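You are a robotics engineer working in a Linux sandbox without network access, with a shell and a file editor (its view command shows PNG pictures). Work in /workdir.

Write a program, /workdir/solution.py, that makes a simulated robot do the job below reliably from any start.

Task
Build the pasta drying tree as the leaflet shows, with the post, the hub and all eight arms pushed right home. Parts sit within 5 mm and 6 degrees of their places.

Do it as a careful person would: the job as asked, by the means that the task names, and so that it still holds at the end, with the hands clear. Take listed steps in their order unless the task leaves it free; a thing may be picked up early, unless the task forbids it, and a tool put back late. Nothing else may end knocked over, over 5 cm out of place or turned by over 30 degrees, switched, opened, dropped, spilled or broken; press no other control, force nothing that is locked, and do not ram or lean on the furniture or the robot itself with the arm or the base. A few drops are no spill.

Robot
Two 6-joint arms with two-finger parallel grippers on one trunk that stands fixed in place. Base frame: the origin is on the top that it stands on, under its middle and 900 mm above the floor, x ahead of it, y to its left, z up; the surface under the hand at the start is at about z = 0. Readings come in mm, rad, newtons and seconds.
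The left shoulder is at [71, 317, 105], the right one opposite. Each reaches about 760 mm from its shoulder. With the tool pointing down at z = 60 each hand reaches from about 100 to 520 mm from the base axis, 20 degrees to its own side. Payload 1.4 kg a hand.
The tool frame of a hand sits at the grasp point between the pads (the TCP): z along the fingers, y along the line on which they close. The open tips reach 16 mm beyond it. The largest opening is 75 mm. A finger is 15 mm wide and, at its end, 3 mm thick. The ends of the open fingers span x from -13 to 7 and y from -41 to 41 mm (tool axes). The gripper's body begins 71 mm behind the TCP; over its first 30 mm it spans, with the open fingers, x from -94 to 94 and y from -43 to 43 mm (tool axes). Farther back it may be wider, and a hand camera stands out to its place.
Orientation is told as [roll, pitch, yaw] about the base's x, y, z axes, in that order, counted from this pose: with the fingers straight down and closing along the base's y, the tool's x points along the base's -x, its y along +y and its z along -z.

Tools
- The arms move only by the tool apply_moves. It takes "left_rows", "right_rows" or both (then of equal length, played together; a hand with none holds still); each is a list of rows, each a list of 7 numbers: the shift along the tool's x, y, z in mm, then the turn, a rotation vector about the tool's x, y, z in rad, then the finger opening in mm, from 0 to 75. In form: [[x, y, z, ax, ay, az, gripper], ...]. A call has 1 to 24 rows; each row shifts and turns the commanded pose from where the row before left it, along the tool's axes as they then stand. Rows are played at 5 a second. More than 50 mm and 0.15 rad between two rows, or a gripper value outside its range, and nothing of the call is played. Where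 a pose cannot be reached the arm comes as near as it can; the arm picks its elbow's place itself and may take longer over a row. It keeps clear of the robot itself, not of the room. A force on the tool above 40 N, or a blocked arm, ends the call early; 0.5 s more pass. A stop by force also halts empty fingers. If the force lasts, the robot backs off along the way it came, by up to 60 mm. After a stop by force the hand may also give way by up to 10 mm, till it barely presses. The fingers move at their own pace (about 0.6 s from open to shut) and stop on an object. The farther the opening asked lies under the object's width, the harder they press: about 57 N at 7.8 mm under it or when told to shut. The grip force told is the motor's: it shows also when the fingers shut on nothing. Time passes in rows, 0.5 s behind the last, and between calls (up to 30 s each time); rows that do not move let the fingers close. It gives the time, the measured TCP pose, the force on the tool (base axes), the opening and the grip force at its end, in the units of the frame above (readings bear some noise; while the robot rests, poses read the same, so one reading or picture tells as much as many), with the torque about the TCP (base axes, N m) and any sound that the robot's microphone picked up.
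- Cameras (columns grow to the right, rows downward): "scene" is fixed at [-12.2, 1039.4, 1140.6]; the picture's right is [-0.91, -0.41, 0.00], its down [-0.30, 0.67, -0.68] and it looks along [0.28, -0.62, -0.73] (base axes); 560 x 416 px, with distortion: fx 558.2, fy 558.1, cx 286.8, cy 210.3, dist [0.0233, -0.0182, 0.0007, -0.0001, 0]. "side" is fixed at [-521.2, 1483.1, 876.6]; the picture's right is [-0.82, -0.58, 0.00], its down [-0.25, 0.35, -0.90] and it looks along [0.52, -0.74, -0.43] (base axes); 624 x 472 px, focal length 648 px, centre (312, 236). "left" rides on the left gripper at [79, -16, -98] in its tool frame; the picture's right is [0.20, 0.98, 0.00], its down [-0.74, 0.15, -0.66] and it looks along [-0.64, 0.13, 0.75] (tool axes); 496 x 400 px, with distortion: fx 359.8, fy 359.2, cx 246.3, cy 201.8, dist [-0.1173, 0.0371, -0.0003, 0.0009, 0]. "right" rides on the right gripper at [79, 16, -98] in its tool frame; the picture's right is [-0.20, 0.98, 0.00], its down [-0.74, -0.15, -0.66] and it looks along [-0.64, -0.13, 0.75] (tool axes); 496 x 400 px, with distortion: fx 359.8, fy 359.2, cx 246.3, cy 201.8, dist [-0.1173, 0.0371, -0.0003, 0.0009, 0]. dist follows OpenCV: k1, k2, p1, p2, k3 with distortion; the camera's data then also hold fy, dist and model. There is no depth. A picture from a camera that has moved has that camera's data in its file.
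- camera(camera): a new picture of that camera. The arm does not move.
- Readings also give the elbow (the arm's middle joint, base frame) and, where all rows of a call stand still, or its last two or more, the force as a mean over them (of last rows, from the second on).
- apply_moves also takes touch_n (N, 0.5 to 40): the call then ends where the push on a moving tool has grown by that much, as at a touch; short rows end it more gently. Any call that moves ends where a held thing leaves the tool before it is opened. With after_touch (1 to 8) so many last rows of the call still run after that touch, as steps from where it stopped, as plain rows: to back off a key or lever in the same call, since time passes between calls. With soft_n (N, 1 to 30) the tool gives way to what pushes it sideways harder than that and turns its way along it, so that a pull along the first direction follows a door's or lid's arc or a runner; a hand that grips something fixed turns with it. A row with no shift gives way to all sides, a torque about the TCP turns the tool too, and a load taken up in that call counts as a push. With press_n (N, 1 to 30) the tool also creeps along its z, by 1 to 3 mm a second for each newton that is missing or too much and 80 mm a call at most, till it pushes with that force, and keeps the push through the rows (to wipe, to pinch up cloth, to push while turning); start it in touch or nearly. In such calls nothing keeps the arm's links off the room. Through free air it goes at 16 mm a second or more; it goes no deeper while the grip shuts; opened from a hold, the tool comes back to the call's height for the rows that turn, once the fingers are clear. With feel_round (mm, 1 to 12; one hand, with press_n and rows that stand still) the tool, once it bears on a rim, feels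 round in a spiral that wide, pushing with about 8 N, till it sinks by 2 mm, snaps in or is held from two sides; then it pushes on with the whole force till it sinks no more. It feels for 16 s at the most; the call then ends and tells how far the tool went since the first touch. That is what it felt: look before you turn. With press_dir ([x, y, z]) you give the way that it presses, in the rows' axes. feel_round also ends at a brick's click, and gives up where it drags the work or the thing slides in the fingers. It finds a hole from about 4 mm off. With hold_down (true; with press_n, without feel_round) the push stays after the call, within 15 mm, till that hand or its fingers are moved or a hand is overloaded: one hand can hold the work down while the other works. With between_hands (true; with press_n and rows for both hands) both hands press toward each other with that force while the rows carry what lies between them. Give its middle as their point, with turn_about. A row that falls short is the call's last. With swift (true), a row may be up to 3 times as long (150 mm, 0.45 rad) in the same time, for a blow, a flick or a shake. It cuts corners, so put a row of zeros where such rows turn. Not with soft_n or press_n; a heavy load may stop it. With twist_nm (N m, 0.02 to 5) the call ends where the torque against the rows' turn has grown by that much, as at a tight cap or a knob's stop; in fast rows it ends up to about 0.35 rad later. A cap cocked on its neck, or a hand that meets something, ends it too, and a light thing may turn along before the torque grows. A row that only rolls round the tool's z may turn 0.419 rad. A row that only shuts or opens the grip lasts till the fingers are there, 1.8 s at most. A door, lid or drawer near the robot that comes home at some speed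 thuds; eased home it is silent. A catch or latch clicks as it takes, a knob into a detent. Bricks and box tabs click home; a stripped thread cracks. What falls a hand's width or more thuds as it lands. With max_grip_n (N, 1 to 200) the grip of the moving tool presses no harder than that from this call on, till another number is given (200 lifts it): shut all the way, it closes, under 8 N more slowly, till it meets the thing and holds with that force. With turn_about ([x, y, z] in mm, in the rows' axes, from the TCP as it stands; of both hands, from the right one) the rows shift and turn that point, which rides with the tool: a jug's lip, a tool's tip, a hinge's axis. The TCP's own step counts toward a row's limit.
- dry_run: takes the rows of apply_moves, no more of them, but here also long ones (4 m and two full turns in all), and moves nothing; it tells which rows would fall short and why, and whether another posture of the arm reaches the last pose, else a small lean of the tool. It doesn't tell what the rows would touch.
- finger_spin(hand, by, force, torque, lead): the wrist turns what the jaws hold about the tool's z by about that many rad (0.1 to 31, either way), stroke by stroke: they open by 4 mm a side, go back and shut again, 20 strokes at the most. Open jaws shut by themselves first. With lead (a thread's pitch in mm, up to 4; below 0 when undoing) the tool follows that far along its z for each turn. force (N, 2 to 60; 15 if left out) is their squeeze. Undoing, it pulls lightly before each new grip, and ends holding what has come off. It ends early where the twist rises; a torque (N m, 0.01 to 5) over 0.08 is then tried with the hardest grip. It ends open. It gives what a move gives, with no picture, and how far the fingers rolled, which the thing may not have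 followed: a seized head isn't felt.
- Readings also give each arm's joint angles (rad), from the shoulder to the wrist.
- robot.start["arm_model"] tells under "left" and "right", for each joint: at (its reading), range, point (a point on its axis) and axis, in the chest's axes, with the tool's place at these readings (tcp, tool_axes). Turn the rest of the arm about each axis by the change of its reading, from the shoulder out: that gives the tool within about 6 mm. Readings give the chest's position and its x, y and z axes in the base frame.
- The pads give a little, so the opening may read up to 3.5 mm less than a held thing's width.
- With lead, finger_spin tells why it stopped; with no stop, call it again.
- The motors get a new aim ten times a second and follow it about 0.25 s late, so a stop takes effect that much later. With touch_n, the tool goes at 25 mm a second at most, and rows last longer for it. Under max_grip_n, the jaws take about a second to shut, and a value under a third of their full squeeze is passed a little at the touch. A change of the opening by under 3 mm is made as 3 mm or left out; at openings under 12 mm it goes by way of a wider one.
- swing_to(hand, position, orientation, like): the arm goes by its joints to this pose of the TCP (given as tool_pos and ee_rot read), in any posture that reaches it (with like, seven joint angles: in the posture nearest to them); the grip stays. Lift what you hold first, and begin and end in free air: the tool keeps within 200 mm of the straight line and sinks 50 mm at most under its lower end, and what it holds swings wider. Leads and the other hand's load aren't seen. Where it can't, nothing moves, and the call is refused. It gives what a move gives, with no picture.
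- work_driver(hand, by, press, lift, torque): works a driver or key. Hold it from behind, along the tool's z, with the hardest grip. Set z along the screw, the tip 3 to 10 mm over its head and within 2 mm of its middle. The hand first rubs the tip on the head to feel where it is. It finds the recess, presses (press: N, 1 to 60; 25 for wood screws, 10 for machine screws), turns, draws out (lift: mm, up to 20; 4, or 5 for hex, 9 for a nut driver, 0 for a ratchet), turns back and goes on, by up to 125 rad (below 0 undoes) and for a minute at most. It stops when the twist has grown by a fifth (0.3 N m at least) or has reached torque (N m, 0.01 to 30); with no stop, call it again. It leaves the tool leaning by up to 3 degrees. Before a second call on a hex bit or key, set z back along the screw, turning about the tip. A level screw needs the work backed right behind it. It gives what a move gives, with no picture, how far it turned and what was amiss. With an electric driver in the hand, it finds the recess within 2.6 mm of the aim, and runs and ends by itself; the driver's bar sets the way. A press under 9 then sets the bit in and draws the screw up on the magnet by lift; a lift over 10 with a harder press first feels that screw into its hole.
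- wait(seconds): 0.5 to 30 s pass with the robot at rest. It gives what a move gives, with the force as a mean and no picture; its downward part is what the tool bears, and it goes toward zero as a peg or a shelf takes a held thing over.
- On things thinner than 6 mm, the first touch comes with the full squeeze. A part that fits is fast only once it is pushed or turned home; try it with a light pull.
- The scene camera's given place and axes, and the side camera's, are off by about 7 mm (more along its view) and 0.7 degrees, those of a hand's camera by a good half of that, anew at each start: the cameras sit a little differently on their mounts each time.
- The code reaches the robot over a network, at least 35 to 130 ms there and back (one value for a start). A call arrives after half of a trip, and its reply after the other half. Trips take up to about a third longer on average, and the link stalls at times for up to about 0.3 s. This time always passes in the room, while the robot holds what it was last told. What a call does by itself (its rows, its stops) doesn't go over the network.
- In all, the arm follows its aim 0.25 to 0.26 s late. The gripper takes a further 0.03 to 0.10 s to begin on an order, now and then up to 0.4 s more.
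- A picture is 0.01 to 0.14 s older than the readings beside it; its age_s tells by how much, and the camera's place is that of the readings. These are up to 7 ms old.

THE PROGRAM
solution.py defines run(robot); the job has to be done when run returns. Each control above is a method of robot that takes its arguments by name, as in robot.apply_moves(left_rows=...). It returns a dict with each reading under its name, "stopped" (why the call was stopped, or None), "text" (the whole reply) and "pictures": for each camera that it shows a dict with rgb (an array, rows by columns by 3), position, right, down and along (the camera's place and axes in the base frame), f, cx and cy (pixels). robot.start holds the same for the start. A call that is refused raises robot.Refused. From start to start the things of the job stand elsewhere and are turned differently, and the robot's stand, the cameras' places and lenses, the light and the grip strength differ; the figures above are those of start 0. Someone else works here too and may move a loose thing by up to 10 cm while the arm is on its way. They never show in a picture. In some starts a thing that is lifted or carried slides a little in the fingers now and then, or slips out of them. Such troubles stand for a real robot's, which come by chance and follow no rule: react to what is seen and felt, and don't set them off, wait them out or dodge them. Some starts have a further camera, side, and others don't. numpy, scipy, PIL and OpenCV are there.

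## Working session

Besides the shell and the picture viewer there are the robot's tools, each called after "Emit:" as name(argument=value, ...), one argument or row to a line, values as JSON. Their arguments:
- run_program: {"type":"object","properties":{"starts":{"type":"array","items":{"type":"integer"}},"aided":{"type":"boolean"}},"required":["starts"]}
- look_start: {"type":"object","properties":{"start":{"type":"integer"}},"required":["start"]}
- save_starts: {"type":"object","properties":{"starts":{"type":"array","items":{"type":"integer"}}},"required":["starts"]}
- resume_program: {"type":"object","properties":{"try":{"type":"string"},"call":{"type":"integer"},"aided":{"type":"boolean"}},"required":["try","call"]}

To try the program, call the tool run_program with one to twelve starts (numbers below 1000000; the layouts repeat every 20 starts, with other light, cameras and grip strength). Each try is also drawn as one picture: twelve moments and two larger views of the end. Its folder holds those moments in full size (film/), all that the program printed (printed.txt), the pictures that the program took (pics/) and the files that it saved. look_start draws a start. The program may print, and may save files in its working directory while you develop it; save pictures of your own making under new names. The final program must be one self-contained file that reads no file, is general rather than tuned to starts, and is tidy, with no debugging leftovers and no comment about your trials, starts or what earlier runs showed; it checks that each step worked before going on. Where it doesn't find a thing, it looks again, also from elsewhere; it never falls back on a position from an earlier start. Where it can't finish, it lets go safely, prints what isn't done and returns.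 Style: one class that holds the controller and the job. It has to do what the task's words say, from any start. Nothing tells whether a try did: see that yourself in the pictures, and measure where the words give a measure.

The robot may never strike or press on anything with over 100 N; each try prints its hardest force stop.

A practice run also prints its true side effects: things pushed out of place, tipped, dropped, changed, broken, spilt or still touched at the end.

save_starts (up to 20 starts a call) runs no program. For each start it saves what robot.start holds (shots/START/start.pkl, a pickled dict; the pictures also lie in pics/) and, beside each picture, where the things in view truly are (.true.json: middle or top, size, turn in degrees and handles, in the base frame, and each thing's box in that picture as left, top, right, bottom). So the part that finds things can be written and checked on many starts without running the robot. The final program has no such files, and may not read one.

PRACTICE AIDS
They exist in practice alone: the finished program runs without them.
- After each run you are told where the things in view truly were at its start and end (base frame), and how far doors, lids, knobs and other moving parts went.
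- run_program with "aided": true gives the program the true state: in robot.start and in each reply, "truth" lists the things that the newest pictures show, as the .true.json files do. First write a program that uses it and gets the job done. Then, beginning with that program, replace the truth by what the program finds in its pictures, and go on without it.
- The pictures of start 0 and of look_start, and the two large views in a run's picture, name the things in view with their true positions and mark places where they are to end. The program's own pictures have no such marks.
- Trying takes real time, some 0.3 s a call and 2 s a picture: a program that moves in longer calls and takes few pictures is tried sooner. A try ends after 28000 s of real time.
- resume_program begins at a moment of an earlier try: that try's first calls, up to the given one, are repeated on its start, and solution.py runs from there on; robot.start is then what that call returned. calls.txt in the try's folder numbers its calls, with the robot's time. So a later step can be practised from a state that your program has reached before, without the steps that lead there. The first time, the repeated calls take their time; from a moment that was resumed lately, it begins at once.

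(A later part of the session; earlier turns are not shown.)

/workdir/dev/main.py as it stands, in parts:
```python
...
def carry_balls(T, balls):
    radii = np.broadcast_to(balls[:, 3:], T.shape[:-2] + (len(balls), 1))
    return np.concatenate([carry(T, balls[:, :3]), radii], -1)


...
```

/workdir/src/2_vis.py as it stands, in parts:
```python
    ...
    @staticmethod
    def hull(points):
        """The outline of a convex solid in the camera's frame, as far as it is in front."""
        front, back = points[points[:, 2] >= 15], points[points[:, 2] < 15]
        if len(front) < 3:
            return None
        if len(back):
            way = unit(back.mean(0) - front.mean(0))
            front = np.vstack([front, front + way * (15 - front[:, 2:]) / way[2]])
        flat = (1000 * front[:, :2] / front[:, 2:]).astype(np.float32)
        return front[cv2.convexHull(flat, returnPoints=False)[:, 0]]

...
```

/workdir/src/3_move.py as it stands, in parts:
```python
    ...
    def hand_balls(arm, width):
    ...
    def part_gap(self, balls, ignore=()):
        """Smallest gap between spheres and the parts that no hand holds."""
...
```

```bash
cd /workdir; cat src/4_job.py
```

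```text
    # ---------------------------------------------------------------- finding the parts

    def scan(self, arm, ys, xs=(220, 300, 380, 460, 520)):
        """Looks down on strips of the bench, as long as some part is missing."""
        for y in ys:
            if len(self.known()) < len(self.parts):
                patch = [[x, y + aside, 20] for x in xs for aside in (-55, 0, 55)]
                self.view(arm, patch, 310, lambda rays: np.arccos(-rays[:, 2]))
        self.park(arm)

    def survey(self):
        """Finds the parts, and with them the errors of both arms."""
        for arm in self.arms:
            self.fit(self.shot(arm, self.robot.start['pictures'][arm.name]), [arm])
        for arm in self.arms:
            self.slide(arm, shift([-30, -np.sign(arm.links[0][1, 3]) * 30, 20]) @ self.where(arm), 25)
        self.scan(self.left, (540, 420, 300, 180))
        self.scan(self.right, (230, 110, -10, -130))
        self.search()
        if all(rod.T is not None for rod in self.rods):
            ends = np.vstack([carry(self.where(rod), [ROD_HALF * Z, -ROD_HALF * Z]) for rod in self.rods])
            self.bench = np.array([ends.min(0)[:2] - 115, ends.max(0)[:2] + [30, 115]])

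    def search(self):
        """Goes over the bench again for missing parts, from other places each time."""
        for xs in ((300, 400, 500), (180, 280, 380)):
            aside = self.rng.uniform(-50, 50)
            self.scan(self.left, np.arange(600, 150, -110) + aside, xs)
            self.scan(self.right, np.arange(-170, 280, 110) + aside, xs)

    # ---------------------------------------------------------------- choosing what comes next

    def make_places(self):
        """Where parts belong, with the leaflet's step. A place has several seats that look the
        same. The hub's holes don't tell how its socket is turned, so it has a row for each case."""
        turns = spin(Z, np.arange(8) * pi / 4)
        places = [('post', self.foot, 2, turns[None, ::2] @ shift((FOOT_HEIGHT + SHOULDER) * Z)),
                  ('hub', self.post, 3, np.array([turns[::2], turns[1::2]]) @ shift(SHOULDER * Z))]
        rolls = shift((ROD_HALF - HOLE_DEPTH) * Z) @ spin(Z, radians([np.arange(60, 301, 12)]))
        places += [('rod', self.hub, 4 + k % 2, T @ rolls) for k, T in enumerate(HOLE_FRAMES)]
        return [Rec(kind=kind, base=base, step=step, seats=seats, part=None)
                for kind, base, step, seats in places]

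    def turns(self, part):
        """Renamings of a loose part's axes that leave it looking the same. Bars get their x up."""
        if part is self.hub:
            return spin(Z, np.arange(8) * pi / 4)
        up = self.where(part)[2]
        roll = np.arctan2(up[1], up[0])
        return spin(Z, roll - wrap(roll, pi / 2) * (part is self.post)) @ spin(X, np.array([0, pi]))

    def rods_by(self, step, but=None):
        """Spheres round the rods that will be in the hub by the end of a step."""
        seats = [place.seats[0, 0] for place in self.places[2:] if place.step <= step and place is not but]
        return carry_balls(self.where(self.hub) @ np.reshape(seats, (-1, 4, 4)), KIT['rod'].balls).reshape(-1, 4)

    def grasp_pose(self, part, grips):
        """Tool poses for grips on a loose part, raised where the fingertips would touch the ground."""
        tools = self.where(part) @ grips
        ground = min(BOARD, self.where(part)[2, 3] - 6) + 1.5
        tips = carry(tools, square(1, 16) * [6.5, KIT[part.kind].opening / 2, 1])[..., 2].min(-1)
        return shift((ground - tips).clip(0)[..., None] * Z) @ tools

    def pick_room(self, arm, part, step):
        """Room for taking a loose part up, for each of its turns and grips."""
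        kit, turns = KIT[part.kind], self.turns(part)
        tools = self.grasp_pose(part, turns[:, None] @ kit.grips)
        loose = [other for other in self.known() if other.parent is None and other.kind == 'rod']
        room = self.margin(arm, np.stack([tools, tools @ shift(-70 * Z), shift(60 * Z) @ tools], -3),
                           ignore=loose + [part], width=kit.opening, alone=True, extra=self.rods_by(step))
        hands = carry_balls(tools, self.hand_balls(arm, kit.opening))
        close = self.part_gap(hands, [part])
        if part.kind == 'rod' and self.where(part)[2, 3] > BOARD + 11:
            close = np.minimum(close, self.between(hands, carry_balls(self.where(part) @ turns[0], RACK_RAILS)))
        return np.minimum(room, 15 * close)

    def seat_room(self, arm, place, seats, grips):
        """Room for putting a part in and letting go, for these seats and grips."""
        kit, seats = KIT[place.kind], self.where(place.base) @ seats
        tools = seats @ grips
        stops = [tools, seats @ shift((kit.depth + 14) * Z) @ grips, tools @ shift(-35 * Z)]
        return self.margin(arm, np.stack(stops, -3), width=kit.width + 22, alone=True,
                           ignore=[place.base] * (place.kind == 'hub'), extra=self.rods_by(place.step, place))

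    def choose(self):
        """The next job in the leaflet's order. All rods are matched with holes, arms and grips at
        once, so that the tightest of these jobs has as much room as can be."""
        first = min((place for place in self.places if not place.part), key=lambda place: place.step)
        places = [place for place in self.places if place.kind == first.kind and not place.part]
        if first.base.T is None or sum(part.T is None for part in self.parts if part.kind == first.kind):
            self.search()
        parts = [part for part in self.known() if part.kind == first.kind and part.parent is None]
        if first.base.T is None or not parts:
            raise RuntimeError(f'the {first.kind if first.base.T is not None else first.base.kind} is not to be seen')
        grips = KIT[first.kind].grips
        picks = {step: np.array([[self.pick_room(arm, part, step) for arm in self.arms] for part in parts])
                 for step in {place.step for place in places}}
        rooms = []
        for place in places:
            seats = np.array([self.seat_room(arm, place, place.seats, grips[:, None, None]) for arm in self.arms])
            pick, seat = picks[place.step], seats.max(3).min(2)[:, None]
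            rooms.append(np.minimum(pick, seat) + 0.1 * np.minimum(pick + seat, 60))
        best = np.max(rooms, (2, 3, 4))
        pairs = [(i, k) for i, k in zip(*linear_sum_assignment(np.exp(-best.clip(-50) / 5)))
                 if places[i].step == first.step] or [(places.index(first), best[places.index(first)].argmax())]
        i, k = min(pairs, key=lambda pair: norm((self.where(parts[pair[1]]) - self.where(self.foot))[:3, 3]))
        if best[i, k] <= 0:
            raise RuntimeError(f'no hand can bring the {first.kind} to its place')
        side, turn, grip = np.unravel_index(rooms[i][k].argmax(), rooms[i][k].shape)
        self.attach(parts[k], None, self.turns(parts[k])[turn])
        self.tell('job', parts[k].name, self.where(parts[k])[:3, 3], 'place', self.places.index(places[i]), self.arms[side].name, grips[grip][:3, 3], grips[grip][:3, 2], grips[grip][2, 0], best[i, k])
        return Rec(part=parts[k], place=places[i], arm=self.arms[side], grip=grips[grip],
                   origin=self.where(parts[k]), seat=None)

    def tell(self, *words):
        pass

    # ---------------------------------------------------------------- picking

    def pick(self, job):
        """Takes the job's part up, looking twice on the way down that it still lies there."""
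        arm, part, kit = job.arm, job.part, KIT[job.part.kind]
        self.park(self.other(arm))
        self.fingers(arm, kit.opening)
        self.go(arm, self.aim(arm, self.grasp_pose(part, job.grip) @ shift(-70 * Z)))
        for back in (28, 4):
            self.look(arm)
            if part.T is None or norm((self.where(part) - job.origin)[:3, 3]) > 20:
                raise RuntimeError(f'the {part.kind} has been moved')
            self.slide(arm, self.grasp_pose(part, job.grip) @ shift(-back * Z), 10)
        self.servo(arm, self.grasp_pose(part, job.grip))
        self.take(job)
        self.slide(arm, shift(60 * Z) @ self.where(arm))
        self.shake(part, 1)
        self.look(arm)

    def take(self, job):
        """Shuts the fingers, which bring the part into their middle plane."""
        arm, part = job.arm, job.part
        self.fingers(arm, 0)
        if abs(arm.width - KIT[part.kind].width + 1) > 3:
            self.fingers(arm, KIT[part.kind].opening)
            self.slide(arm, self.where(arm) @ shift(-50 * Z))
            raise RuntimeError(f'the fingers missed the {part.kind}')
        slip = untwist(inv(self.where(arm)) @ self.where(part) @ job.grip) * [1, 0, 1, 0, 1, 0]
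        self.put(part, arm, twist(slip) @ inv(job.grip), 0, 0)
        self.loosen(part, [2, 0.25, 2], [0.6, 2, 0.6], about=job.grip)
        arm.held = part

    # ---------------------------------------------------------------- putting in

    def seat_pose(self, job):
        return self.where(job.place.base) @ job.seat

    def tool_for(self, job, out, seat=None):
        """The tool pose that holds the job's part this far out of its seat."""
        return (self.seat_pose(job) if seat is None else seat) @ shift(out * Z) @ inv(job.part.T)

    def miss(self, part, place):
        """How far the part's leading point is beside and out of where it belongs."""
        lead = [KIT[part.kind].lead * Z]
        return (carry(inv(self.where(place.base) @ place.seats[0, 0]) @ self.where(part), lead) - lead)[0]

    def doubt(self, part, base):
        """Covariance of the part's leading point against the base."""
        G = self.motion(part) - self.motion(base)
        J = G[:3] + np.cross(G[3:].T, carry(self.where(part), [KIT[part.kind].lead * Z])).T
        return J @ self.cov @ J.T

    def rattle(self, mm):
        """Allows for the tree having moved on the board and in its loose joints."""
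        self.shake(self.foot, mm / 2)
        for part in (self.post, self.hub):
            if part.parent in self.parts:
                self.loosen(part, np.array([0.2, 0.2, 0.1]) * mm, np.array([0.25, 0.25, 0.6]) * mm,
                            shift(KIT[part.kind].lead * Z))

    def hover(self, job, out):
        """Carries the part to the roomiest of its seats, stopping this far out."""
        seats = job.place.seats[0]
        room = self.seat_room(job.arm, job.place, seats, inv(job.part.T))
        self.tell('   seat room', room.max())
        if room.max() <= 0:
            self.set_down(job)
            raise RuntimeError(f'the {job.part.kind} sits badly in the fingers')
        job.seat = seats[room.argmax()]
        self.park(self.other(job.arm))
        self.go(job.arm, self.aim(job.arm, self.tool_for(job, out)))

    def watch(self, job, dislike):
        """Has the free hand look at the part and its base, keeping out of the other hand's way."""
        part, base = self.where(job.part), self.where(job.place.base)
        if job.part is self.post:
            points = [carry(part, np.outer([-130, -60, 60, 130], Z)), carry(base, ring(80, FOOT_HEIGHT, 6))]
        elif job.part is self.hub:
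            points = [carry(part, ring(HUB_RADIUS, 0, 6)), carry(base, np.outer([40, 90, 130], Z))]
        else:
            points = [carry(part, np.outer([-80, -55, 55, 85, 88], Z)), carry(base, ring(HUB_RADIUS, 17, 5))]
        way = [self.tool_for(job, 0), self.tool_for(job, 0) @ shift(-35 * Z), self.tool_for(job, 30)]
        extra = np.concatenate(self.balls(job.arm, self.aim(job.arm, np.array(way)))[2:], 1).reshape(-1, 4)
        distance = {'post': 310, 'hub': 190, 'rod': 235}[job.part.kind]
        return self.view(self.other(job.arm), np.vstack(points), distance, dislike, extra)

    def find_socket(self, job):
        """Looks under the held hub to learn how its square socket is turned."""
        observer = self.other(job.arm)
        for _ in range(4):
            if self.hub in self.watch(job, lambda rays: 3 * abs(rays[:, 2] - 0.62)):
                lead = self.best_pose(self.snap(observer), self.hub, self.hub.T @ spin(Z, np.array([0, pi / 4])))
                self.tell('   socket', lead)
                if lead > 0.012:
                    return
        raise RuntimeError("the hub's socket is not to be seen")

    def sight(self, job):
        """Looks from two or more sides, till the part's place against its base is well known."""
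        part, base, used, good = job.part, job.place.base, [np.zeros(3)], 0
        low, high = {'post': (-0.8, -0.4), 'hub': (-0.05, 0.5), 'rod': (-1, 0.6)}[part.kind]

        def dislike(rays):
            C = self.doubt(part, base)
            return (np.einsum('ni,ij,nj->n', rays, C, rays) / np.trace(C)
                    + 0.6 * (rays @ self.where(part)[:3, 2]) ** 2 + ((rays @ np.transpose(used)) ** 6).sum(1)
                    + 4 * abs(rays[:, 2] - rays[:, 2].clip(low, high)))

        for k in range(6):
            seen = self.watch(job, dislike)
            if base.T is None:
                raise RuntimeError(f'the {base.kind} has been moved')
            used.append(unit(self.seat_pose(job)[:3, 3] - self.eye(self.other(job.arm))[:3, 3]))
            good += part in seen and base in seen
            if k == 0:
                self.look(job.arm)
            spread = np.sqrt(np.linalg.eigvalsh(self.doubt(part, base)).max())
            self.tell('   sight', used[-1], good, round(spread, 2), self.miss(part, job.place))
            if good >= 2 and spread < 0.5 + 0.1 * k:
                return
        raise RuntimeError(f'the {part.kind} and its place are not seen well enough')

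    def approach(self, job, out, tolerance):
        """Brings the part onto its way in, this far out of its seat."""
        for _ in range(7):
            self.servo(job.arm, self.tool_for(job, out))
            if norm(self.miss(job.part, job.place)[:2]) < tolerance:
                break

    def enter(self, job):
        """Slides the part in, step by step, and tells whether it went right home."""
        arm, part, kit, seat = job.arm, job.part, KIT[job.part.kind], self.seat_pose(job)
        for stops in ((kit.depth - 1, kit.depth - 6), (9, 2, -kit.push), (-2 * kit.push,)):
            for out in stops:
                self.servo(arm, self.tool_for(job, out, seat), 0.4)
            self.rattle(1.5)
            self.shake(part, 0.5)
            self.look(self.other(arm))
            lag = self.miss(part, job.place)[2] - max(out, 0)
            self.tell('   enter', out, self.miss(part, job.place), (self.seat_pose(job) - seat)[:3, 3])
            if lag > 3.5:
                return False
            if out < 0 and lag < 0.8:
                return True
        return lag < 1.5

    def insert(self, job):
        """Puts the held part into its place. If it meets the rim, backs out and looks anew."""
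        arm, part, depth = job.arm, job.part, KIT[job.part.kind].depth
        if part is self.hub:
            self.hover(job, depth + 35)
            self.find_socket(job)
        self.hover(job, depth + 22)
        self.rattle(1)
        for _ in range(3):
            self.shake(part, 1.5)
            self.sight(job)
            self.approach(job, depth + 8, 1.5)
            self.shake(part, 0.5)
            self.look(self.other(arm))
            self.look(arm)
            self.approach(job, depth + 3.5, 0.7)
            self.tell('   ready', self.miss(part, job.place))
            if self.enter(job):
                return
            self.slide(arm, self.where(part) @ shift(20 * Z) @ inv(part.T), 4)
            self.rattle(4)
        raise RuntimeError(f'the {part.kind} does not go in')

    def draw_foot(self, job):
        """Slides the foot a little, by its post, toward where both hands reach all round it."""
        way = np.r_[[355, 150] - self.where(self.foot)[:2, 3], 0]
        for length in np.arange(min(norm(way), 38), 15, -8):
            step = shift(length * unit(way))
            rim = carry_balls(step @ self.where(self.foot), KIT['foot'].balls)
            room = self.margin(job.arm, step @ self.where(job.arm)[None], width=55, ignore=[self.foot])
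            if self.part_gap(rim, [self.foot]) > 10 and room > 5:
                self.slide(job.arm, step @ self.tool_for(job, 0), 3)
                self.foot.T = step @ self.foot.T
                self.shake(self.foot, 3)
                self.shake(self.post, 1.5)
                self.look(self.other(job.arm))
                self.approach(job, -1, 1.5)
                return

    def let_go(self, job):
        """Leaves the part in its seat, draws the hand back and sees that it stays home."""
        arm, part, place, kit = job.arm, job.part, job.place, KIT[job.part.kind]
        self.fingers(arm, kit.width + 22)
        arm.held, place.part, self.job = None, part, None
        if part.kind == 'rod':
            lead = shift((kit.lead + 10) * Z)
            self.put(part, place.base, place.seats[0, 10] @ lead @ spin(Y, radians(-2.5)) @ inv(lead), 0, 0)
            self.loosen(part, [0.3, 0.3, 2], [1.2, 1.2, 0], lead)
        else:
            self.put(part, place.base, job.seat, [0.3, 0.3, 1.5], 0.3)
        self.rattle(1.5)
        self.slide(arm, self.where(arm) @ shift(-35 * Z), 6)
        seen = self.look(self.other(arm)) + self.look(arm)
        self.tell('   left', part in seen, self.miss(part, place), np.degrees(untwist(inv(place.seats[0, 10 * (part.kind == 'rod')]) @ part.T)[3:]))

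    def set_down(self, job):
        """Lays the held part back where it was taken from."""
        arm, part = job.arm, job.part
        self.park(self.other(arm))
        self.go(arm, self.aim(arm, shift(50 * Z) @ job.origin @ inv(part.T)))
        self.look(arm)
        self.slide(arm, shift(8 * Z) @ job.origin @ inv(part.T), 8)
        self.servo(arm, shift(Z) @ job.origin @ inv(part.T))
        self.fingers(arm, KIT[part.kind].opening)
        arm.held = self.job = None
        self.put(part, None, job.origin, 3, 3)
        self.slide(arm, self.where(arm) @ shift(-60 * Z))
        self.look(arm)

    # ---------------------------------------------------------------- the whole job

    def advance(self):
        """Brings one more part into its place."""
        job = self.job = self.job or self.choose()
        if not job.arm.held:
            self.pick(job)
        self.insert(job)
        if job.part is self.post:
            self.draw_foot(job)
        self.let_go(job)

    def recover(self):
        """After a setback: forgets a part that has left the fingers."""
        self.note(self.robot.wait(seconds=1))
        for arm in self.arms:
            if arm.held and arm.width < KIT[arm.held.kind].width - 5:
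                arm.held.T = arm.held.parent = arm.held = None
                self.fingers(arm, 75)
        if self.job and not self.job.arm.held:
            self.job = None

    def build(self):
        self.survey()
        setbacks = 0
        while not all(place.part for place in self.places) and setbacks < 12:
            try:
                self.advance()
            except (RuntimeError, self.robot.Refused) as trouble:
                print(f'Setback: {trouble}.')
                setbacks += 1
                self.recover()
        for arm in self.arms:
            self.park(arm)


def run(robot):
    TreeBuilder(robot).build()
```

```bash
cd /workdir; cat dev/dbg.py dev/mk.sh dev/mock.py dev/off.py dev/truth.py dev/mont.py; cat solution.py
```

```text
"""Development harness: logs calls, draws overlays, saves checkpoints."""
import sys, pickle, time, copy, os, traceback
import numpy as np, cv2
sys.path.insert(0,'/workdir/dev')
import main
from main import *
np.set_printoptions(suppress=True, precision=2, linewidth=200)
class Proxy:
    def __init__(s, robot): s._r=robot; s.log=[('start',{},robot.start)]; s.start=robot.start; s.Refused=robot.Refused
    def __getattr__(s, name):
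        f=getattr(s._r,name)
        def call(**kw):
            r=f(**kw); s.log.append((name,kw,r))
            extra={k:v for k,v in r.items() if not k.startswith(('left_','right_','chest')) and 'joints allow' not in k and k not in ('stopped','text','pictures','truth','time_s','taken')}
            if r.get('stopped') or extra: print('   !',len(s.log)-1,r.get('stopped'),extra)
            return r
        return call
def overlay(b, shot, sc=2):
    im=cv2.resize(shot.image[:,:,::-1].astype(np.uint8),None,fx=sc,fy=sc,interpolation=cv2.INTER_CUBIC)
    for e in b.edges(shot,b.known()+[shot.arm]):
        b.locate_edge(shot,e,3); hit=e.found&(abs(e.offset)<0.8+e.noise)
        for p,h in zip((e.pixels+.5)*sc-.5,hit): cv2.circle(im,tuple(np.round(p).astype(int)),1,(255,0,0) if h else (0,0,255),-1)
    return im
import copyreg
def _mk(): return Rec()
copyreg.pickle(Rec,lambda r:(_mk,(),r.__dict__))
def upgrade(d):
    from types import SimpleNamespace as SN
    m={id(x):Rec(**x.__dict__) for x in d['arms']+d['parts']}
    f=lambda v:[f(x) for x in v] if isinstance(v,list) else m.get(id(v),v)
    for r in m.values(): r.__dict__.update({k:f(v) for k,v in r.__dict__.items()})
    return {k:f(v) for k,v in d.items()}
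def state(b):
    return {k:v for k,v in b.__dict__.items() if k not in('robot','reply','last')}
class Dev(TreeBuilder):
    def __init__(s, robot, ckpt=None):
        os.makedirs('ov',exist_ok=True); os.makedirs('st',exist_ok=True)
        p=Proxy(robot); s.base_call=0
        if ckpt:
            s.__dict__.update(pickle.load(open(ckpt,"rb"))); s.robot=p; s.base_call=int(os.path.basename(ckpt)[:4]); s.reply=robot.start
        else: super().__init__(p)
    @property
    def n(s): return len(s.robot.log)-1+s.base_call
    def mark(s,tag=''):
        pickle.dump(state(s),open('st/%04d%s.pkl'%(s.n,tag),'wb'))
        if tag: print('== mark',s.n,tag,'t',s.reply.get('time_s'))
    def shot(s,arm,pic):
        s.last=TreeBuilder.shot(arm,pic); return s.last
    def look(s,arm,*a,**k):
        s.mark(); t=time.process_time()
        before=s.eye(arm); P=[None if p.T is None else inv(before)@s.where(p) for p in s.parts]
        seen=super().look(arm,*a,**k); e=s.eye(arm)
        d=[(p.name.replace(' ',''),'new' if T is None else round(float(norm((inv(e)@s.where(p)-T)[:3,3])),1)) for p,T in zip(s.parts,P) if p in seen]
        lost=[p.name for p,T in zip(s.parts,P) if T is not None and p.T is None]
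        print('look',s.n,arm.name[0],' '.join('%s:%s'%x for x in d),'LOST %s'%lost if lost else '','%.1fs'%(time.process_time()-t))
        cv2.imwrite('ov/%04d.jpg'%s.n,overlay(s,s.last),[1,88])
        return seen
    def tell(s,*w):
        print(*w)
        if w[0].strip() in ('left','enter','ready') and s.truth(): print('        ',s.truth())
    def truth(s):
        for n,k,r in s.robot.log[::-1]:
            if n=='camera': return trod(s,r) if r.get('truth') else None
    def advance(s):
        s.mark('job'); super().advance()
    def dump(s):
        for p in s.known():
            T=s.where(p); G=s.motion(p); C=inv(screw(T))@G; sd=np.sqrt(np.diag(C@s.cov@C.T))*[1,1,1,57.3,57.3,57.3]
            print('  ',p.name,T[:3,3],'z',T[:3,2],'x',T[:3,0],'sd',sd)
        for a in s.arms:
            print('  ',a.name,np.degrees(a.errors[:30]).reshape(5,6).round(2).tolist(),a.errors[30:]*np.r_[1,1,1,57.3,57.3,57.3,1,1,1,57.3,57.3,57.3,1])
    def save(s): pickle.dump(s.robot.log,open('log.pkl','wb'))
def guard(f):
    def run(robot):
        box=[]; out=sys.stdout; sys.stdout=open('out.txt','w',buffering=1); t=time.time()
        try: f(robot,box)
        except Exception: traceback.print_exc(file=sys.stdout)
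        finally:
            if box: box[0].save()
            sys.stdout.close(); sys.stdout=out
            L=open('out.txt').read().splitlines()
            print('\n'.join([l[:150] for l in L if l.startswith(('Set','Not','Trace')) or 'Error' in l][:14]+['real %.0f s, cpu %.0f s'%(time.time()-t,time.process_time())]))
    return run
def tru(b,names=('post','hub','foot')):
    r=b.robot.log[-1][2]; out=[]
    t=r.get('truth') or []
    if isinstance(t,dict): t=t.get('things',t)
    for x in t:
        if any(x['name'].endswith(n) for n in names): out.append((x['name'].split()[-1],x['centre'],x.get('yaw'),x.get('tilt')))
    return out
def resume(robot,box,run,tag):
    import glob
    b=Dev(robot,sorted(glob.glob('/workdir/runs/%s/st/*%s.pkl'%(run if '_' in str(run) else '%03d_*'%run,tag)))[-1]); box.append(b); return b
DEG=np.array([1,1,1,57.3,57.3,57.3])
def trod(b,r=None):
    """true rods near the hub: radial distance of the middle, height over the hub's middle, azimuth, tilt"""
    t=(r or b.robot.log[-1][2]).get('truth') or []
    hub=[x for x in t if x['name'].endswith('hub')]
    if not hub or hub[0]['centre'][2]<200: return [(x['name'].split()[-1],x['centre'],x['yaw'],x['tilt']) for x in t if x['name'][-4:] in ('post','foot')]
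    h=np.array(hub[0]['centre']); out=[]
    for x in t:
        if x['name']=='drying arm' and x['centre'][2]>200:
            d=np.array(x['centre'])-h
            out.append('r%.1f dz%.0f az%.0f tilt%s'%(np.hypot(*d[:2]),d[2],np.degrees(np.arctan2(d[1],d[0])),x['tilt']))
    return 'hub %s yaw %s tilt %s | '%(h,hub[0]['yaw'],hub[0]['tilt'])+' | '.join(out)
cat /workdir/src/[0-9]_*.py > /workdir/dev/main.py
import sys; sys.path.insert(0,'/workdir/dev')
from truth import *
class Mock:
    Refused=KeyError
    def __init__(s,start):
        s.start=pickle.load(open(f'/workdir/shots/{start%20}/start.pkl','rb'))
        s.T={n:TreeBuilder.reading(s.start,n) for n in ('left','right')}; s.w={n:75. for n in s.T}; s.calls=0; s.rows=0; s.b=None
    def reply(s):
        r={'stopped':None}
        for n,T in s.T.items():
            r[n+'_tool_pos']=T[:3,3]; r[n+'_ee_rot']=Rotation.from_matrix((T@inv(DOWN))[:3,:3]).as_euler('xyz'); r[n+'_gripper_width']=s.w[n]
        return r
    def apply_moves(s,**k):
        s.calls+=1
        for key,rows in k.items():
            if not key.endswith('rows'): continue
            n=key[:-5]; s.rows+=len(rows)
            for row in rows:
                assert norm(row[:3])<=50 and norm(row[3:6])<=0.15,row
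                s.T[n]=s.T[n]@twist(row[:6]); s.w[n]=row[6] or KIT[s.b.job.part.kind].width-1
        return s.reply()
    def wait(s,**k): return s.reply()
class B(TreeBuilder):
    looks=0
    def survey(s):
        for p,T in zip(s.parts,true_parts(s.layout)): s.put(p,None,T,.1,.1)
        ends = np.vstack([carry(s.where(rod), [ROD_HALF * Z, -ROD_HALF * Z]) for rod in s.rods])
        s.bench = np.array([ends.min(0)[:2] - 115, ends.max(0)[:2] + [30, 115]])
        for a in s.arms: s.park(a)
    def look(s,arm): s.looks+=1; s.cov=np.eye(s.size)*1e-9; return s.known()
    def view(s,arm,points,*a):
        r=super().view(arm,points,*a)
        if 'view' in VERB:
            d=np.mean(points,0)-s.eye(arm)[:3,3]; print('      view',unit(d),round(norm(d)),'' if r else 'NONE')
        return r
    def snap(s,arm): pass
    def best_pose(s,*a): return 1
    def tell(s,*w):
        if w[0].strip() in VERB: print(*w)
VERB=sys.argv[2].split(',') if len(sys.argv)>2 else ['job']
if __name__=='__main__':
  for st in eval(sys.argv[1]):
    t=time.time(); r=Mock(st); b=r.b=B(r); b.layout=st; b.build()
    print('START',st,'done',sum(bool(p.part) for p in b.places),'calls',r.calls,'rows',r.rows,'looks',b.looks,'cpu',round(time.time()-t),b.where(b.foot)[:2,3])
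import sys; sys.path.insert(0,'/workdir/dev')
from dbg import *
import glob
def load(run,tag):
    d=glob.glob('/workdir/runs/%03d_*'%run)[0] if isinstance(run,int) else '/workdir/runs/'+run
    os.chdir('/workdir/tmp')
    log=pickle.load(open(d+'/log.pkl','rb'))
    class R: start=log[0][2]; Refused=Exception
    f=sorted(glob.glob(d+'/st/*%s*.pkl'%tag))[-1]
    b=Dev(R,f); b.full=log; return b
from dbg import *
import json
LAY={}
def true_parts(start):
    """true start poses (foot, post, hub, rods) for a layout"""
    import glob
    th={}
    for f in glob.glob(f'/workdir/shots/{start%20}/pics/*.true.json'):
        for t in json.load(open(f))['things']: th.setdefault(t['name'],{})[tuple(t['centre'])]=t
    p=list(th['drying tree post'].values())[0]; h=list(th['drying tree hub'].values())[0]
    f=np.array(p['centre'])+[-35,150,-12]
    out=[shift(f),shift(p['centre'])@spin(Y,pi/2),shift(np.array(h['centre'])-30*Z)@spin(Z,radians(h['yaw']+90))]
    for y in (224,268,312,356,-226,-270,-314,-358): out.append(shift(f+[95,y,16])@spin(Y,pi/2))
    return out
import sys, cv2, numpy as np, glob, os
def mont(files, out, cols=3, sc=1.0, gam=1.0):
    ims=[]
    for f in files:
        im=cv2.imread(f) if isinstance(f,str) else f
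        if gam!=1: im=(255*(im/255.)**gam).astype(np.uint8)
        if sc!=1: im=cv2.resize(im,None,fx=sc,fy=sc,interpolation=cv2.INTER_CUBIC if sc>1 else cv2.INTER_AREA)
        im=im.copy()
        if isinstance(f,str): cv2.putText(im,os.path.basename(f)[:-4],(3,14),0,0.5,(255,255,0),1)
        ims.append(im)
    H=max(i.shape[0] for i in ims); W=max(i.shape[1] for i in ims)
    rows=(len(ims)+cols-1)//cols
    M=np.zeros((rows*H,cols*W,3),np.uint8)
    for k,i in enumerate(ims): M[k//cols*H:k//cols*H+i.shape[0],k%cols*W:k%cols*W+i.shape[1]]=i
    cv2.imwrite(out,M)
if __name__=='__main__':
    run=glob.glob(f'/workdir/runs/{int(sys.argv[1]):03d}_*')[0]
    cols=int(sys.argv[2]); sc=float(sys.argv[3])
    fs=[]
    for a in sys.argv[4:]:
        fs+=sorted(glob.glob(f'{run}/pics/{int(a):03d}_*.png')) if a.isdigit() else sorted(glob.glob(f'{run}/{a}'))
    mont(fs,'/workdir/tmp/m.png',cols,sc)
import sys; sys.path.insert(0,'/workdir/dev')
from dbg import *
@guard
def run(robot,box):
    b=Dev(robot); box.append(b); b.build()
```

View /workdir/start0/pics/000_scene.png

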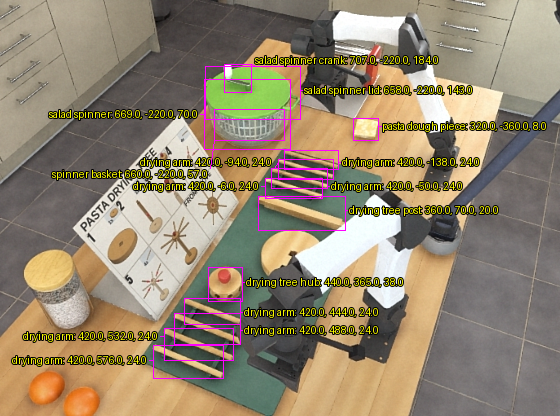

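```bash
cd /workdir; sh dev/mk.sh
```

```text
(no output)
```

Emit:
run_program(
  starts=[1],
  aided=true,
)

```text
start 1: the program ran to its end; ended at 232 s after 88 calls; force stops 0; side effects: drier post is still touched; picture: runs/023_start1/film.png
truly, at the start (base frame, mm): drying tree post middle [360.0, 20.0, 20.0], turned -90.0 degrees; drying tree hub middle [485.0, 276.0, 38.0], turned 10.0 degrees; drying arm middle [420.0, 394.0, 24.0], turned -90.0 degrees; drying arm middle [420.0, 438.0, 24.0], turned -90.0 degrees; drying arm middle [420.0, 482.0, 24.0], turned -90.0 degrees; drying arm middle [420.0, 526.0, 24.0], turned -90.0 degrees; drying arm middle [420.0, -56.0, 24.0], turned -90.0 degrees; drying arm middle [420.0, -100.0, 24.0], turned -90.0 degrees; drying arm middle [420.0, -144.0, 24.0], turned -90.0 degrees; drying arm middle [420.0, -188.0, 24.0], turned -90.0 degrees; green pastry board middle [365.0, 170.0, 12.0], turned -90.0 degrees; drying tree foot middle [325.0, 170.0, 21.0], turned -90.0 degrees; pasta dough piece middle [320.0, -410.0, 8.0], turned 100.0 degrees; drying tree leaflet middle [640.0, 250.0, 133.0], turned -90.0 degrees; salad spinner lid middle [658.0, -270.0, 143.0], turned to -0.0 degrees (shut 0.0, open 100.0); spinner basket middle [660.0, -270.0, 57.0], turned to 0.0 degrees (shut 0.0, open 360.0)
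truly, at the end (base frame, mm): drying tree post middle [362.0, 20.0, 76.0], turned -90.0 degrees; drying tree hub middle [485.0, 276.0, 38.0], turned 10.0 degrees; drying arm middle [420.0, 394.0, 24.0], turned -90.0 degrees; drying arm middle [420.0, 438.0, 24.0], turned -90.0 degrees; drying arm middle [420.0, 482.0, 24.0], turned -90.0 degrees; drying arm middle [420.0, 526.0, 24.0], turned -90.0 degrees; drying arm middle [420.0, -56.0, 24.0], turned -90.0 degrees; drying arm middle [420.0, -100.0, 24.0], turned -90.0 degrees; drying arm middle [420.0, -144.0, 24.0], turned -90.0 degrees; drying arm middle [420.0, -188.0, 24.0], turned -90.0 degrees; green pastry board middle [365.0, 170.0, 12.0], turned -90.0 degrees; drying tree foot middle [325.0, 170.0, 21.0], turned -90.0 degrees; pasta dough piece middle [320.0, -410.0, 8.0], turned 100.0 degrees; washed lettuce heart middle [688.0, -13.0, 16.0], turned 102.0 degrees; drying tree leaflet middle [640.0, 250.0, 133.0], turned -90.0 degrees; washed lettuce heart middle [761.0, -17.0, 18.0], turned 90.0 degrees
truly, parts that move: salad spinner lid turns from 0 (shut) to 100 (open) degrees: -0 at the start, -0 to -0 on the way, -0 at the end; spinner basket turns from 0 (shut) to 360 (open) degrees: 0 at the start, 0 to 0 on the way, 0 at the end; salad spinner crank turns from 0 (shut) to 360 (open) degrees: 0 at the start, 0 to 0 on the way, 0 at the end
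Setback: the post has been moved.
Setback: the post has been moved.
Traceback (most recent call last):
ValueError: matmul: Input operand 1 does not have enough dimensions (has 0, gufunc core with signature (n?,k),(k,m?)->(n?,m?) requires 1)
real 162 s, cpu 70 s
```

```bash
cd /workdir; cat runs/023_start1/out.txt | cut -c1-220; ls runs/023_start1/ov
```

```text
look 4 l rod3:new rod4:new rod5:new rod6:new  2.2s
look 6 l rod3:4.1 rod4:4.0 rod5:4.3 rod6:4.9  1.1s
look 8 l hub2:new rod3:2.4 rod4:2.5 rod5:2.6 rod6:2.7  2.5s
look 10 l foot0:new hub2:0.5  2.0s
look 13 r foot0:16.1 hub2:13.3 rod3:4.8 rod4:6.1 rod5:7.3 rod6:8.5  3.1s
look 15 r foot0:2.3 post1:new hub2:3.0  1.6s
look 17 r foot0:1.3 post1:0.5 rod7:new rod8:new  1.6s
look 19 r post1:0.6 rod7:1.7 rod8:2.4 rod9:new rod10:new  1.4s
== mark 21 job t 58.8
job post 1 [365.8   13.29  20.49] place 0 left [  6.5   0.  -30. ] [-0.71  0.   -0.71] 0.7071067811865476 20.657762104295312
look 25 l foot0:1.9 post1:2.0 hub2:3.5 rod7:2.2 rod8:2.3  0.9s
look 27 l hub2:0.6 rod7:1.1 rod8:1.3 LOST ['foot 0', 'post 1'] 3.0s
Setback: the post has been moved.
== mark 28 job t 75.0
look 32 l rod3:2.2 rod4:2.3 rod5:2.4  1.3s
look 34 l rod3:1.6 rod4:1.4 rod5:1.2 rod6:1.3  1.2s
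look 36 l rod3:1.4 rod4:1.3 rod5:1.3 rod6:1.2  1.2s
look 39 l foot0:new hub2:1.3 rod4:1.2 rod5:1.2 rod6:1.1  2.0s
look 41 l foot0:0.6 hub2:0.4 rod6:0.6  1.1s
look 45 r rod7:1.3 rod8:1.3 rod9:1.3 rod10:1.3  1.5s
look 47 r post1:new rod7:1.2 rod8:1.1 rod9:1.0 rod10:0.9  1.6s
job post 1 [367.75  14.52  19.92] place 0 left [  6.5   0.  -30. ] [-0.71  0.   -0.71] 0.7071067811865476 19.59486530675144
look 53 l foot0:1.0 post1:1.0 hub2:1.2 rod7:0.8 rod8:0.8  1.0s
look 55 l hub2:0.4 rod7:0.3 rod8:0.4 LOST ['foot 0', 'post 1'] 3.4s
Setback: the post has been moved.
== mark 56 job t 151.1
look 60 l rod3:0.5 rod4:0.5 rod5:0.5  1.8s
look 62 l hub2:1.1 rod3:1.3 rod4:1.2 rod5:1.1 rod6:1.1  1.2s
look 65 l hub2:0.3 rod3:0.2 rod4:0.2 rod5:0.2 rod6:0.1  1.3s
look 67 l foot0:new hub2:0.3 rod4:0.4 rod5:0.4 rod6:0.3  1.8s
look 69 l foot0:0.9 hub2:0.6  1.1s
look 73 r rod7:0.6 rod8:0.6 rod9:0.6 rod10:0.5  1.2s
look 75 r post1:new rod7:0.1 rod8:0.1 rod9:0.2 rod10:0.2  1.5s
job post 1 [367.83  14.19  19.99] place 0 left [  6.5   0.  -30. ] [-0.71  0.   -0.71] 0.7071067811865476 20.097927493012286
look 81 l foot0:0.4 post1:0.6 hub2:0.7 rod7:0.6 rod8:0.6  0.7s
look 83 l post1:0.8 hub2:0.6 rod7:0.7 rod8:0.7 LOST ['foot 0'] 2.3s
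look 88 l post1:0.5 rod7:0.9 rod8:0.9  1.0s
Traceback (most recent call last):
  File "/workdir/dev/dbg.py", line 76, in run
    try: f(robot,box)
         ~^^^^^^^^^^^
  File "solution.py", line 5, in run
    b=Dev(robot); box.append(b); b.build()
                                 ~~~~~~~^^
  File "/workdir/dev/main.py", line 1343, in build
    self.advance()
    ~~~~~~~~~~~~^^
  File "/workdir/dev/dbg.py", line 65, in advance
    s.mark('job'); super().advance()
                   ~~~~~~~~~~~~~~~^^
  File "/workdir/dev/main.py", line 1323, in advance
    self.insert(job)
    ~~~~~~~~~~~^^^^^
  File "/workdir/dev/main.py", line 1253, in insert
    self.hover(job, depth + 22)
    ~~~~~~~~~~^^^^^^^^^^^^^^^^^
  File "/workdir/dev/main.py", line 1164, in hover
    room = self.seat_room(job.arm, job.place, seats, inv(job.part.T))
  File "/workdir/dev/main.py", line 1062, in seat_room
    kit, seats = KIT[place.kind], self.where(place.base) @ seats
                                  ~~~~~~~~~~^^^^^^^^^^^^
  File "/workdir/dev/main.py", line 308, in where
    return self.where(thing.parent) @ thing.T
           ~~~~~~~~~~~~~~~~~~~~~~~~~^~~~~~~~~
ValueError: matmul: Input operand 1 does not have enough dimensions (has 0, gufunc core with signature (n?,k),(k,m?)->(n?,m?) requires 1)
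0004.jpg
0006.jpg
0008.jpg
0010.jpg
0013.jpg
0015.jpg
0017.jpg
0019.jpg
0025.jpg
0027.jpg
0032.jpg
0034.jpg
0036.jpg
0039.jpg
0041.jpg
0045.jpg
0047.jpg
0053.jpg
0055.jpg
0060.jpg
0062.jpg
0065.jpg
0067.jpg
0069.jpg
0073.jpg
0075.jpg
0081.jpg
0083.jpg
0088.jpg
```

```bash
cd /workdir; python dev/mont.py 23 2 0.9 'ov/0025.jpg' 'ov/0027.jpg' 'ov/0083.jpg' 'ov/0088.jpg'
```

```text
(no output)
```

View /workdir/tmp/m.png

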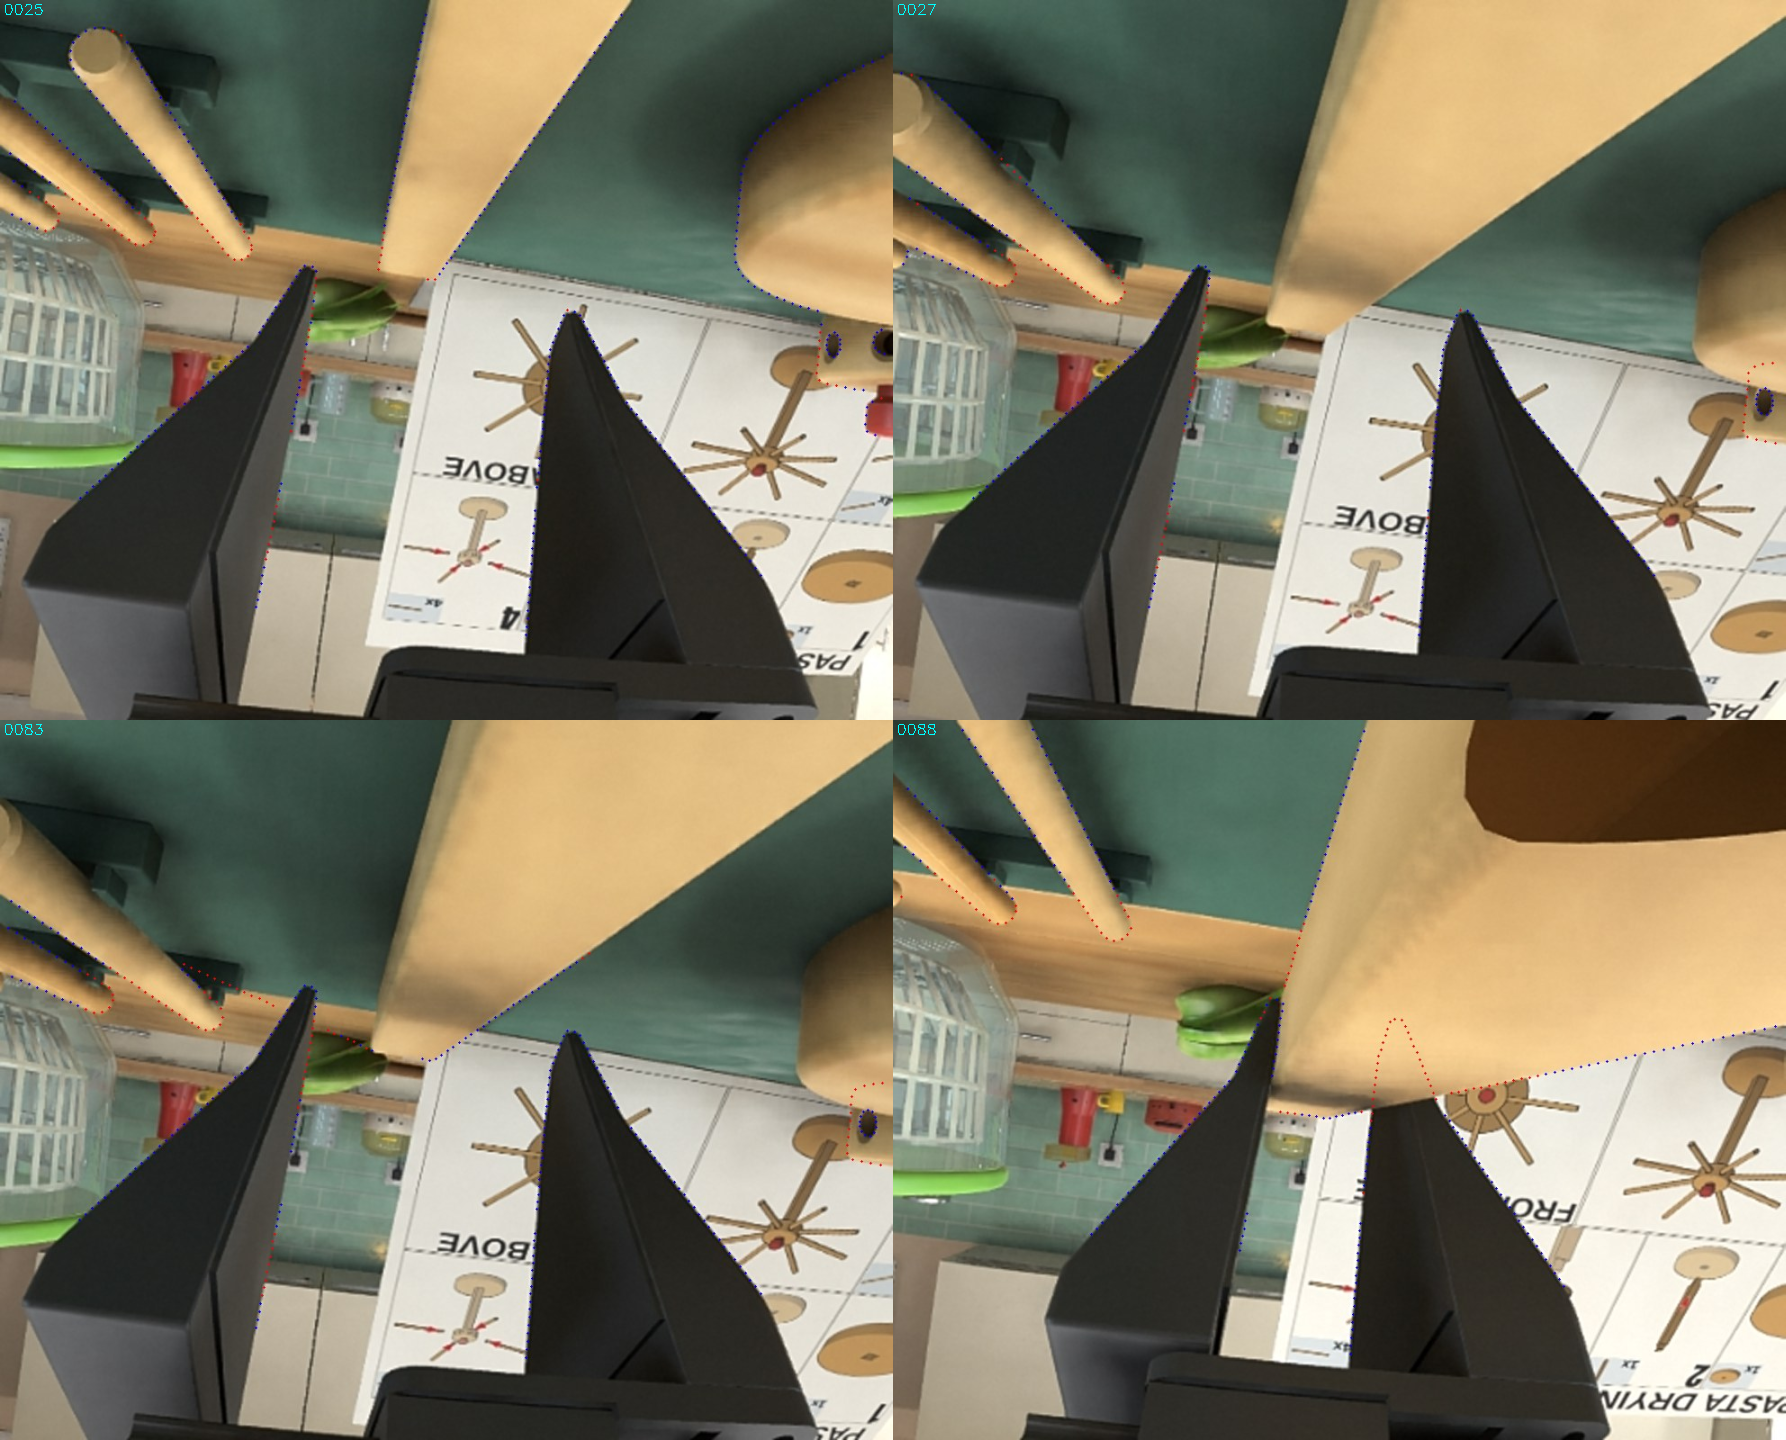

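```bash
cd /workdir; python - <<'E'
import re
p='src/2_vis.py'
s=open(p).read() if 'def hull' in open(p).read() else None
f=p if s else 'src/1_kin.py'
s=open(f).read()
old=s[s.index("        if len(back):\n"):s.index("        flat = (1000 * front")]
new="""        if len(back):
            a, b = (side[::1 + len(side) // 40] for side in (front, back))
            ways = b[:, None] - a
            front = np.vstack([front, *(a + ways * (15 - a[:, 2:]) / ways[..., 2:])])
"""
s=s.replace(old,new); open(f,'w').write(s); print(f)
f='src/4_job.py'; s=open(f).read()
s=s.replace("""        hands = carry_balls(tools, self.hand_balls(arm, kit.opening))
        close = self.part_gap(hands, [part])
""","""        hand = self.hand_balls(arm, kit.opening)
        hands = carry_balls(tools, hand)
        close = np.minimum(self.part_gap(hands, [part]), self.part_gap(hands[..., hand[:, 2] < -70, :]) - 8)
""")
open(f,'w').write(s)
E
sh dev/mk.sh; export OMP_NUM_THREADS=1; time python dev/mock.py "[8]" job,view,sight 2>&1 | cut -c1-170 | grep -v "^   sight" | head -90
```

```text
src/2_vis.py
job post 1 [310. 120.  20.] place 0 right [ 6.5  0.  30. ] [-0.92  0.   -0.38] -0.9238795325112867 19.10650242128238
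      view [ 0.74 -0.47 -0.48] 296 
      view [ 0.78  0.33 -0.53] 279 
job hub 2 [404. 416.   8.] place 1 left [ 0.  0. 53.] [ 0.81  0.11 -0.57] -0.8191520442889917 29.400118169483058
      view [-0.09  0.81  0.58] 195 
      view [-0.4   0.92  0.06] 205 
      view [0.7  0.71 0.04] 232 
job rod 7 [370.  44.  24.] place 6 right [  5.   0. -12.] [-0.97  0.   -0.26] 0.9659258262890683 18.869739966890357
      view [ 0.56 -0.76  0.34] 192 NONE
      view [ 0.56 -0.76  0.34] 192 NONE
      view [ 0.56 -0.76  0.34] 192 NONE
      view [ 0.56 -0.76  0.34] 192 NONE
      view [ 0.56 -0.76  0.34] 192 NONE
      view [ 0.56 -0.76  0.34] 192 NONE
Setback: the rod and its place are not seen well enough.
      view [ 0.55 -0.76  0.35] 192 NONE
      view [ 0.55 -0.76  0.35] 192 NONE
      view [ 0.55 -0.76  0.35] 192 NONE
      view [ 0.55 -0.76  0.35] 192 NONE
      view [ 0.55 -0.76  0.35] 192 NONE
      view [ 0.55 -0.76  0.35] 192 NONE
Setback: the rod and its place are not seen well enough.
      view [ 0.55 -0.76  0.35] 192 NONE
      view [ 0.55 -0.76  0.35] 192 NONE
      view [ 0.55 -0.76  0.35] 192 NONE
      view [ 0.55 -0.76  0.35] 192 NONE
      view [ 0.55 -0.76  0.35] 192 NONE
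      view [ 0.55 -0.76  0.35] 192 NONE
Setback: the rod and its place are not seen well enough.
      view [ 0.55 -0.76  0.35] 192 NONE
      view [ 0.55 -0.76  0.35] 192 NONE
      view [ 0.55 -0.76  0.35] 192 NONE
      view [ 0.55 -0.76  0.35] 192 NONE
      view [ 0.55 -0.76  0.35] 192 NONE
      view [ 0.55 -0.76  0.35] 192 NONE
Setback: the rod and its place are not seen well enough.
      view [ 0.55 -0.76  0.35] 192 NONE
      view [ 0.55 -0.76  0.35] 192 NONE
      view [ 0.55 -0.76  0.35] 192 NONE
      view [ 0.55 -0.76  0.35] 192 NONE
      view [ 0.55 -0.76  0.35] 192 NONE
      view [ 0.55 -0.76  0.35] 192 NONE
Setback: the rod and its place are not seen well enough.
      view [ 0.55 -0.76  0.35] 192 NONE
      view [ 0.55 -0.76  0.35] 192 NONE
      view [ 0.55 -0.76  0.35] 192 NONE
      view [ 0.55 -0.76  0.35] 192 NONE
      view [ 0.55 -0.76  0.35] 192 NONE
      view [ 0.55 -0.76  0.35] 192 NONE
Setback: the rod and its place are not seen well enough.
      view [ 0.55 -0.76  0.35] 192 NONE
      view [ 0.55 -0.76  0.35] 192 NONE
      view [ 0.55 -0.76  0.35] 192 NONE
      view [ 0.55 -0.76  0.35] 192 NONE
      view [ 0.55 -0.76  0.35] 192 NONE
      view [ 0.55 -0.76  0.35] 192 NONE
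Setback: the rod and its place are not seen well enough.
      view [ 0.55 -0.76  0.35] 192 NONE
      view [ 0.55 -0.76  0.35] 192 NONE
      view [ 0.55 -0.76  0.35] 192 NONE
      view [ 0.55 -0.76  0.35] 192 NONE
      view [ 0.55 -0.76  0.35] 192 NONE
      view [ 0.55 -0.76  0.35] 192 NONE
Setback: the rod and its place are not seen well enough.
      view [ 0.55 -0.76  0.35] 192 NONE
      view [ 0.55 -0.76  0.35] 192 NONE
      view [ 0.55 -0.76  0.35] 192 NONE
      view [ 0.55 -0.76  0.35] 192 NONE
      view [ 0.55 -0.76  0.35] 192 NONE
      view [ 0.55 -0.76  0.35] 192 NONE
Setback: the rod and its place are not seen well enough.
      view [ 0.55 -0.76  0.35] 192 NONE
      view [ 0.55 -0.76  0.35] 192 NONE
      view [ 0.55 -0.76  0.35] 192 NONE
      view [ 0.55 -0.76  0.35] 192 NONE
      view [ 0.55 -0.76  0.35] 192 NONE
      view [ 0.55 -0.76  0.35] 192 NONE
Setback: the rod and its place are not seen well enough.
      view [ 0.55 -0.76  0.35] 192 NONE
      view [ 0.55 -0.76  0.35] 192 NONE
      view [ 0.55 -0.76  0.35] 192 NONE
      view [ 0.55 -0.76  0.35] 192 NONE
      view [ 0.55 -0.76  0.35] 192 NONE
      view [ 0.55 -0.76  0.35] 192 NONE
Setback: the rod and its place are not seen well enough.
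      view [ 0.55 -0.76  0.35] 192 NONE
      view [ 0.55 -0.76  0.35] 192 NONE
      view [ 0.55 -0.76  0.35] 192 NONE
      view [ 0.55 -0.76  0.35] 192 NONE
      view [ 0.55 -0.76  0.35] 192 NONE
real	0m50.980s
user	0m49.097s
sys	0m1.697s
```

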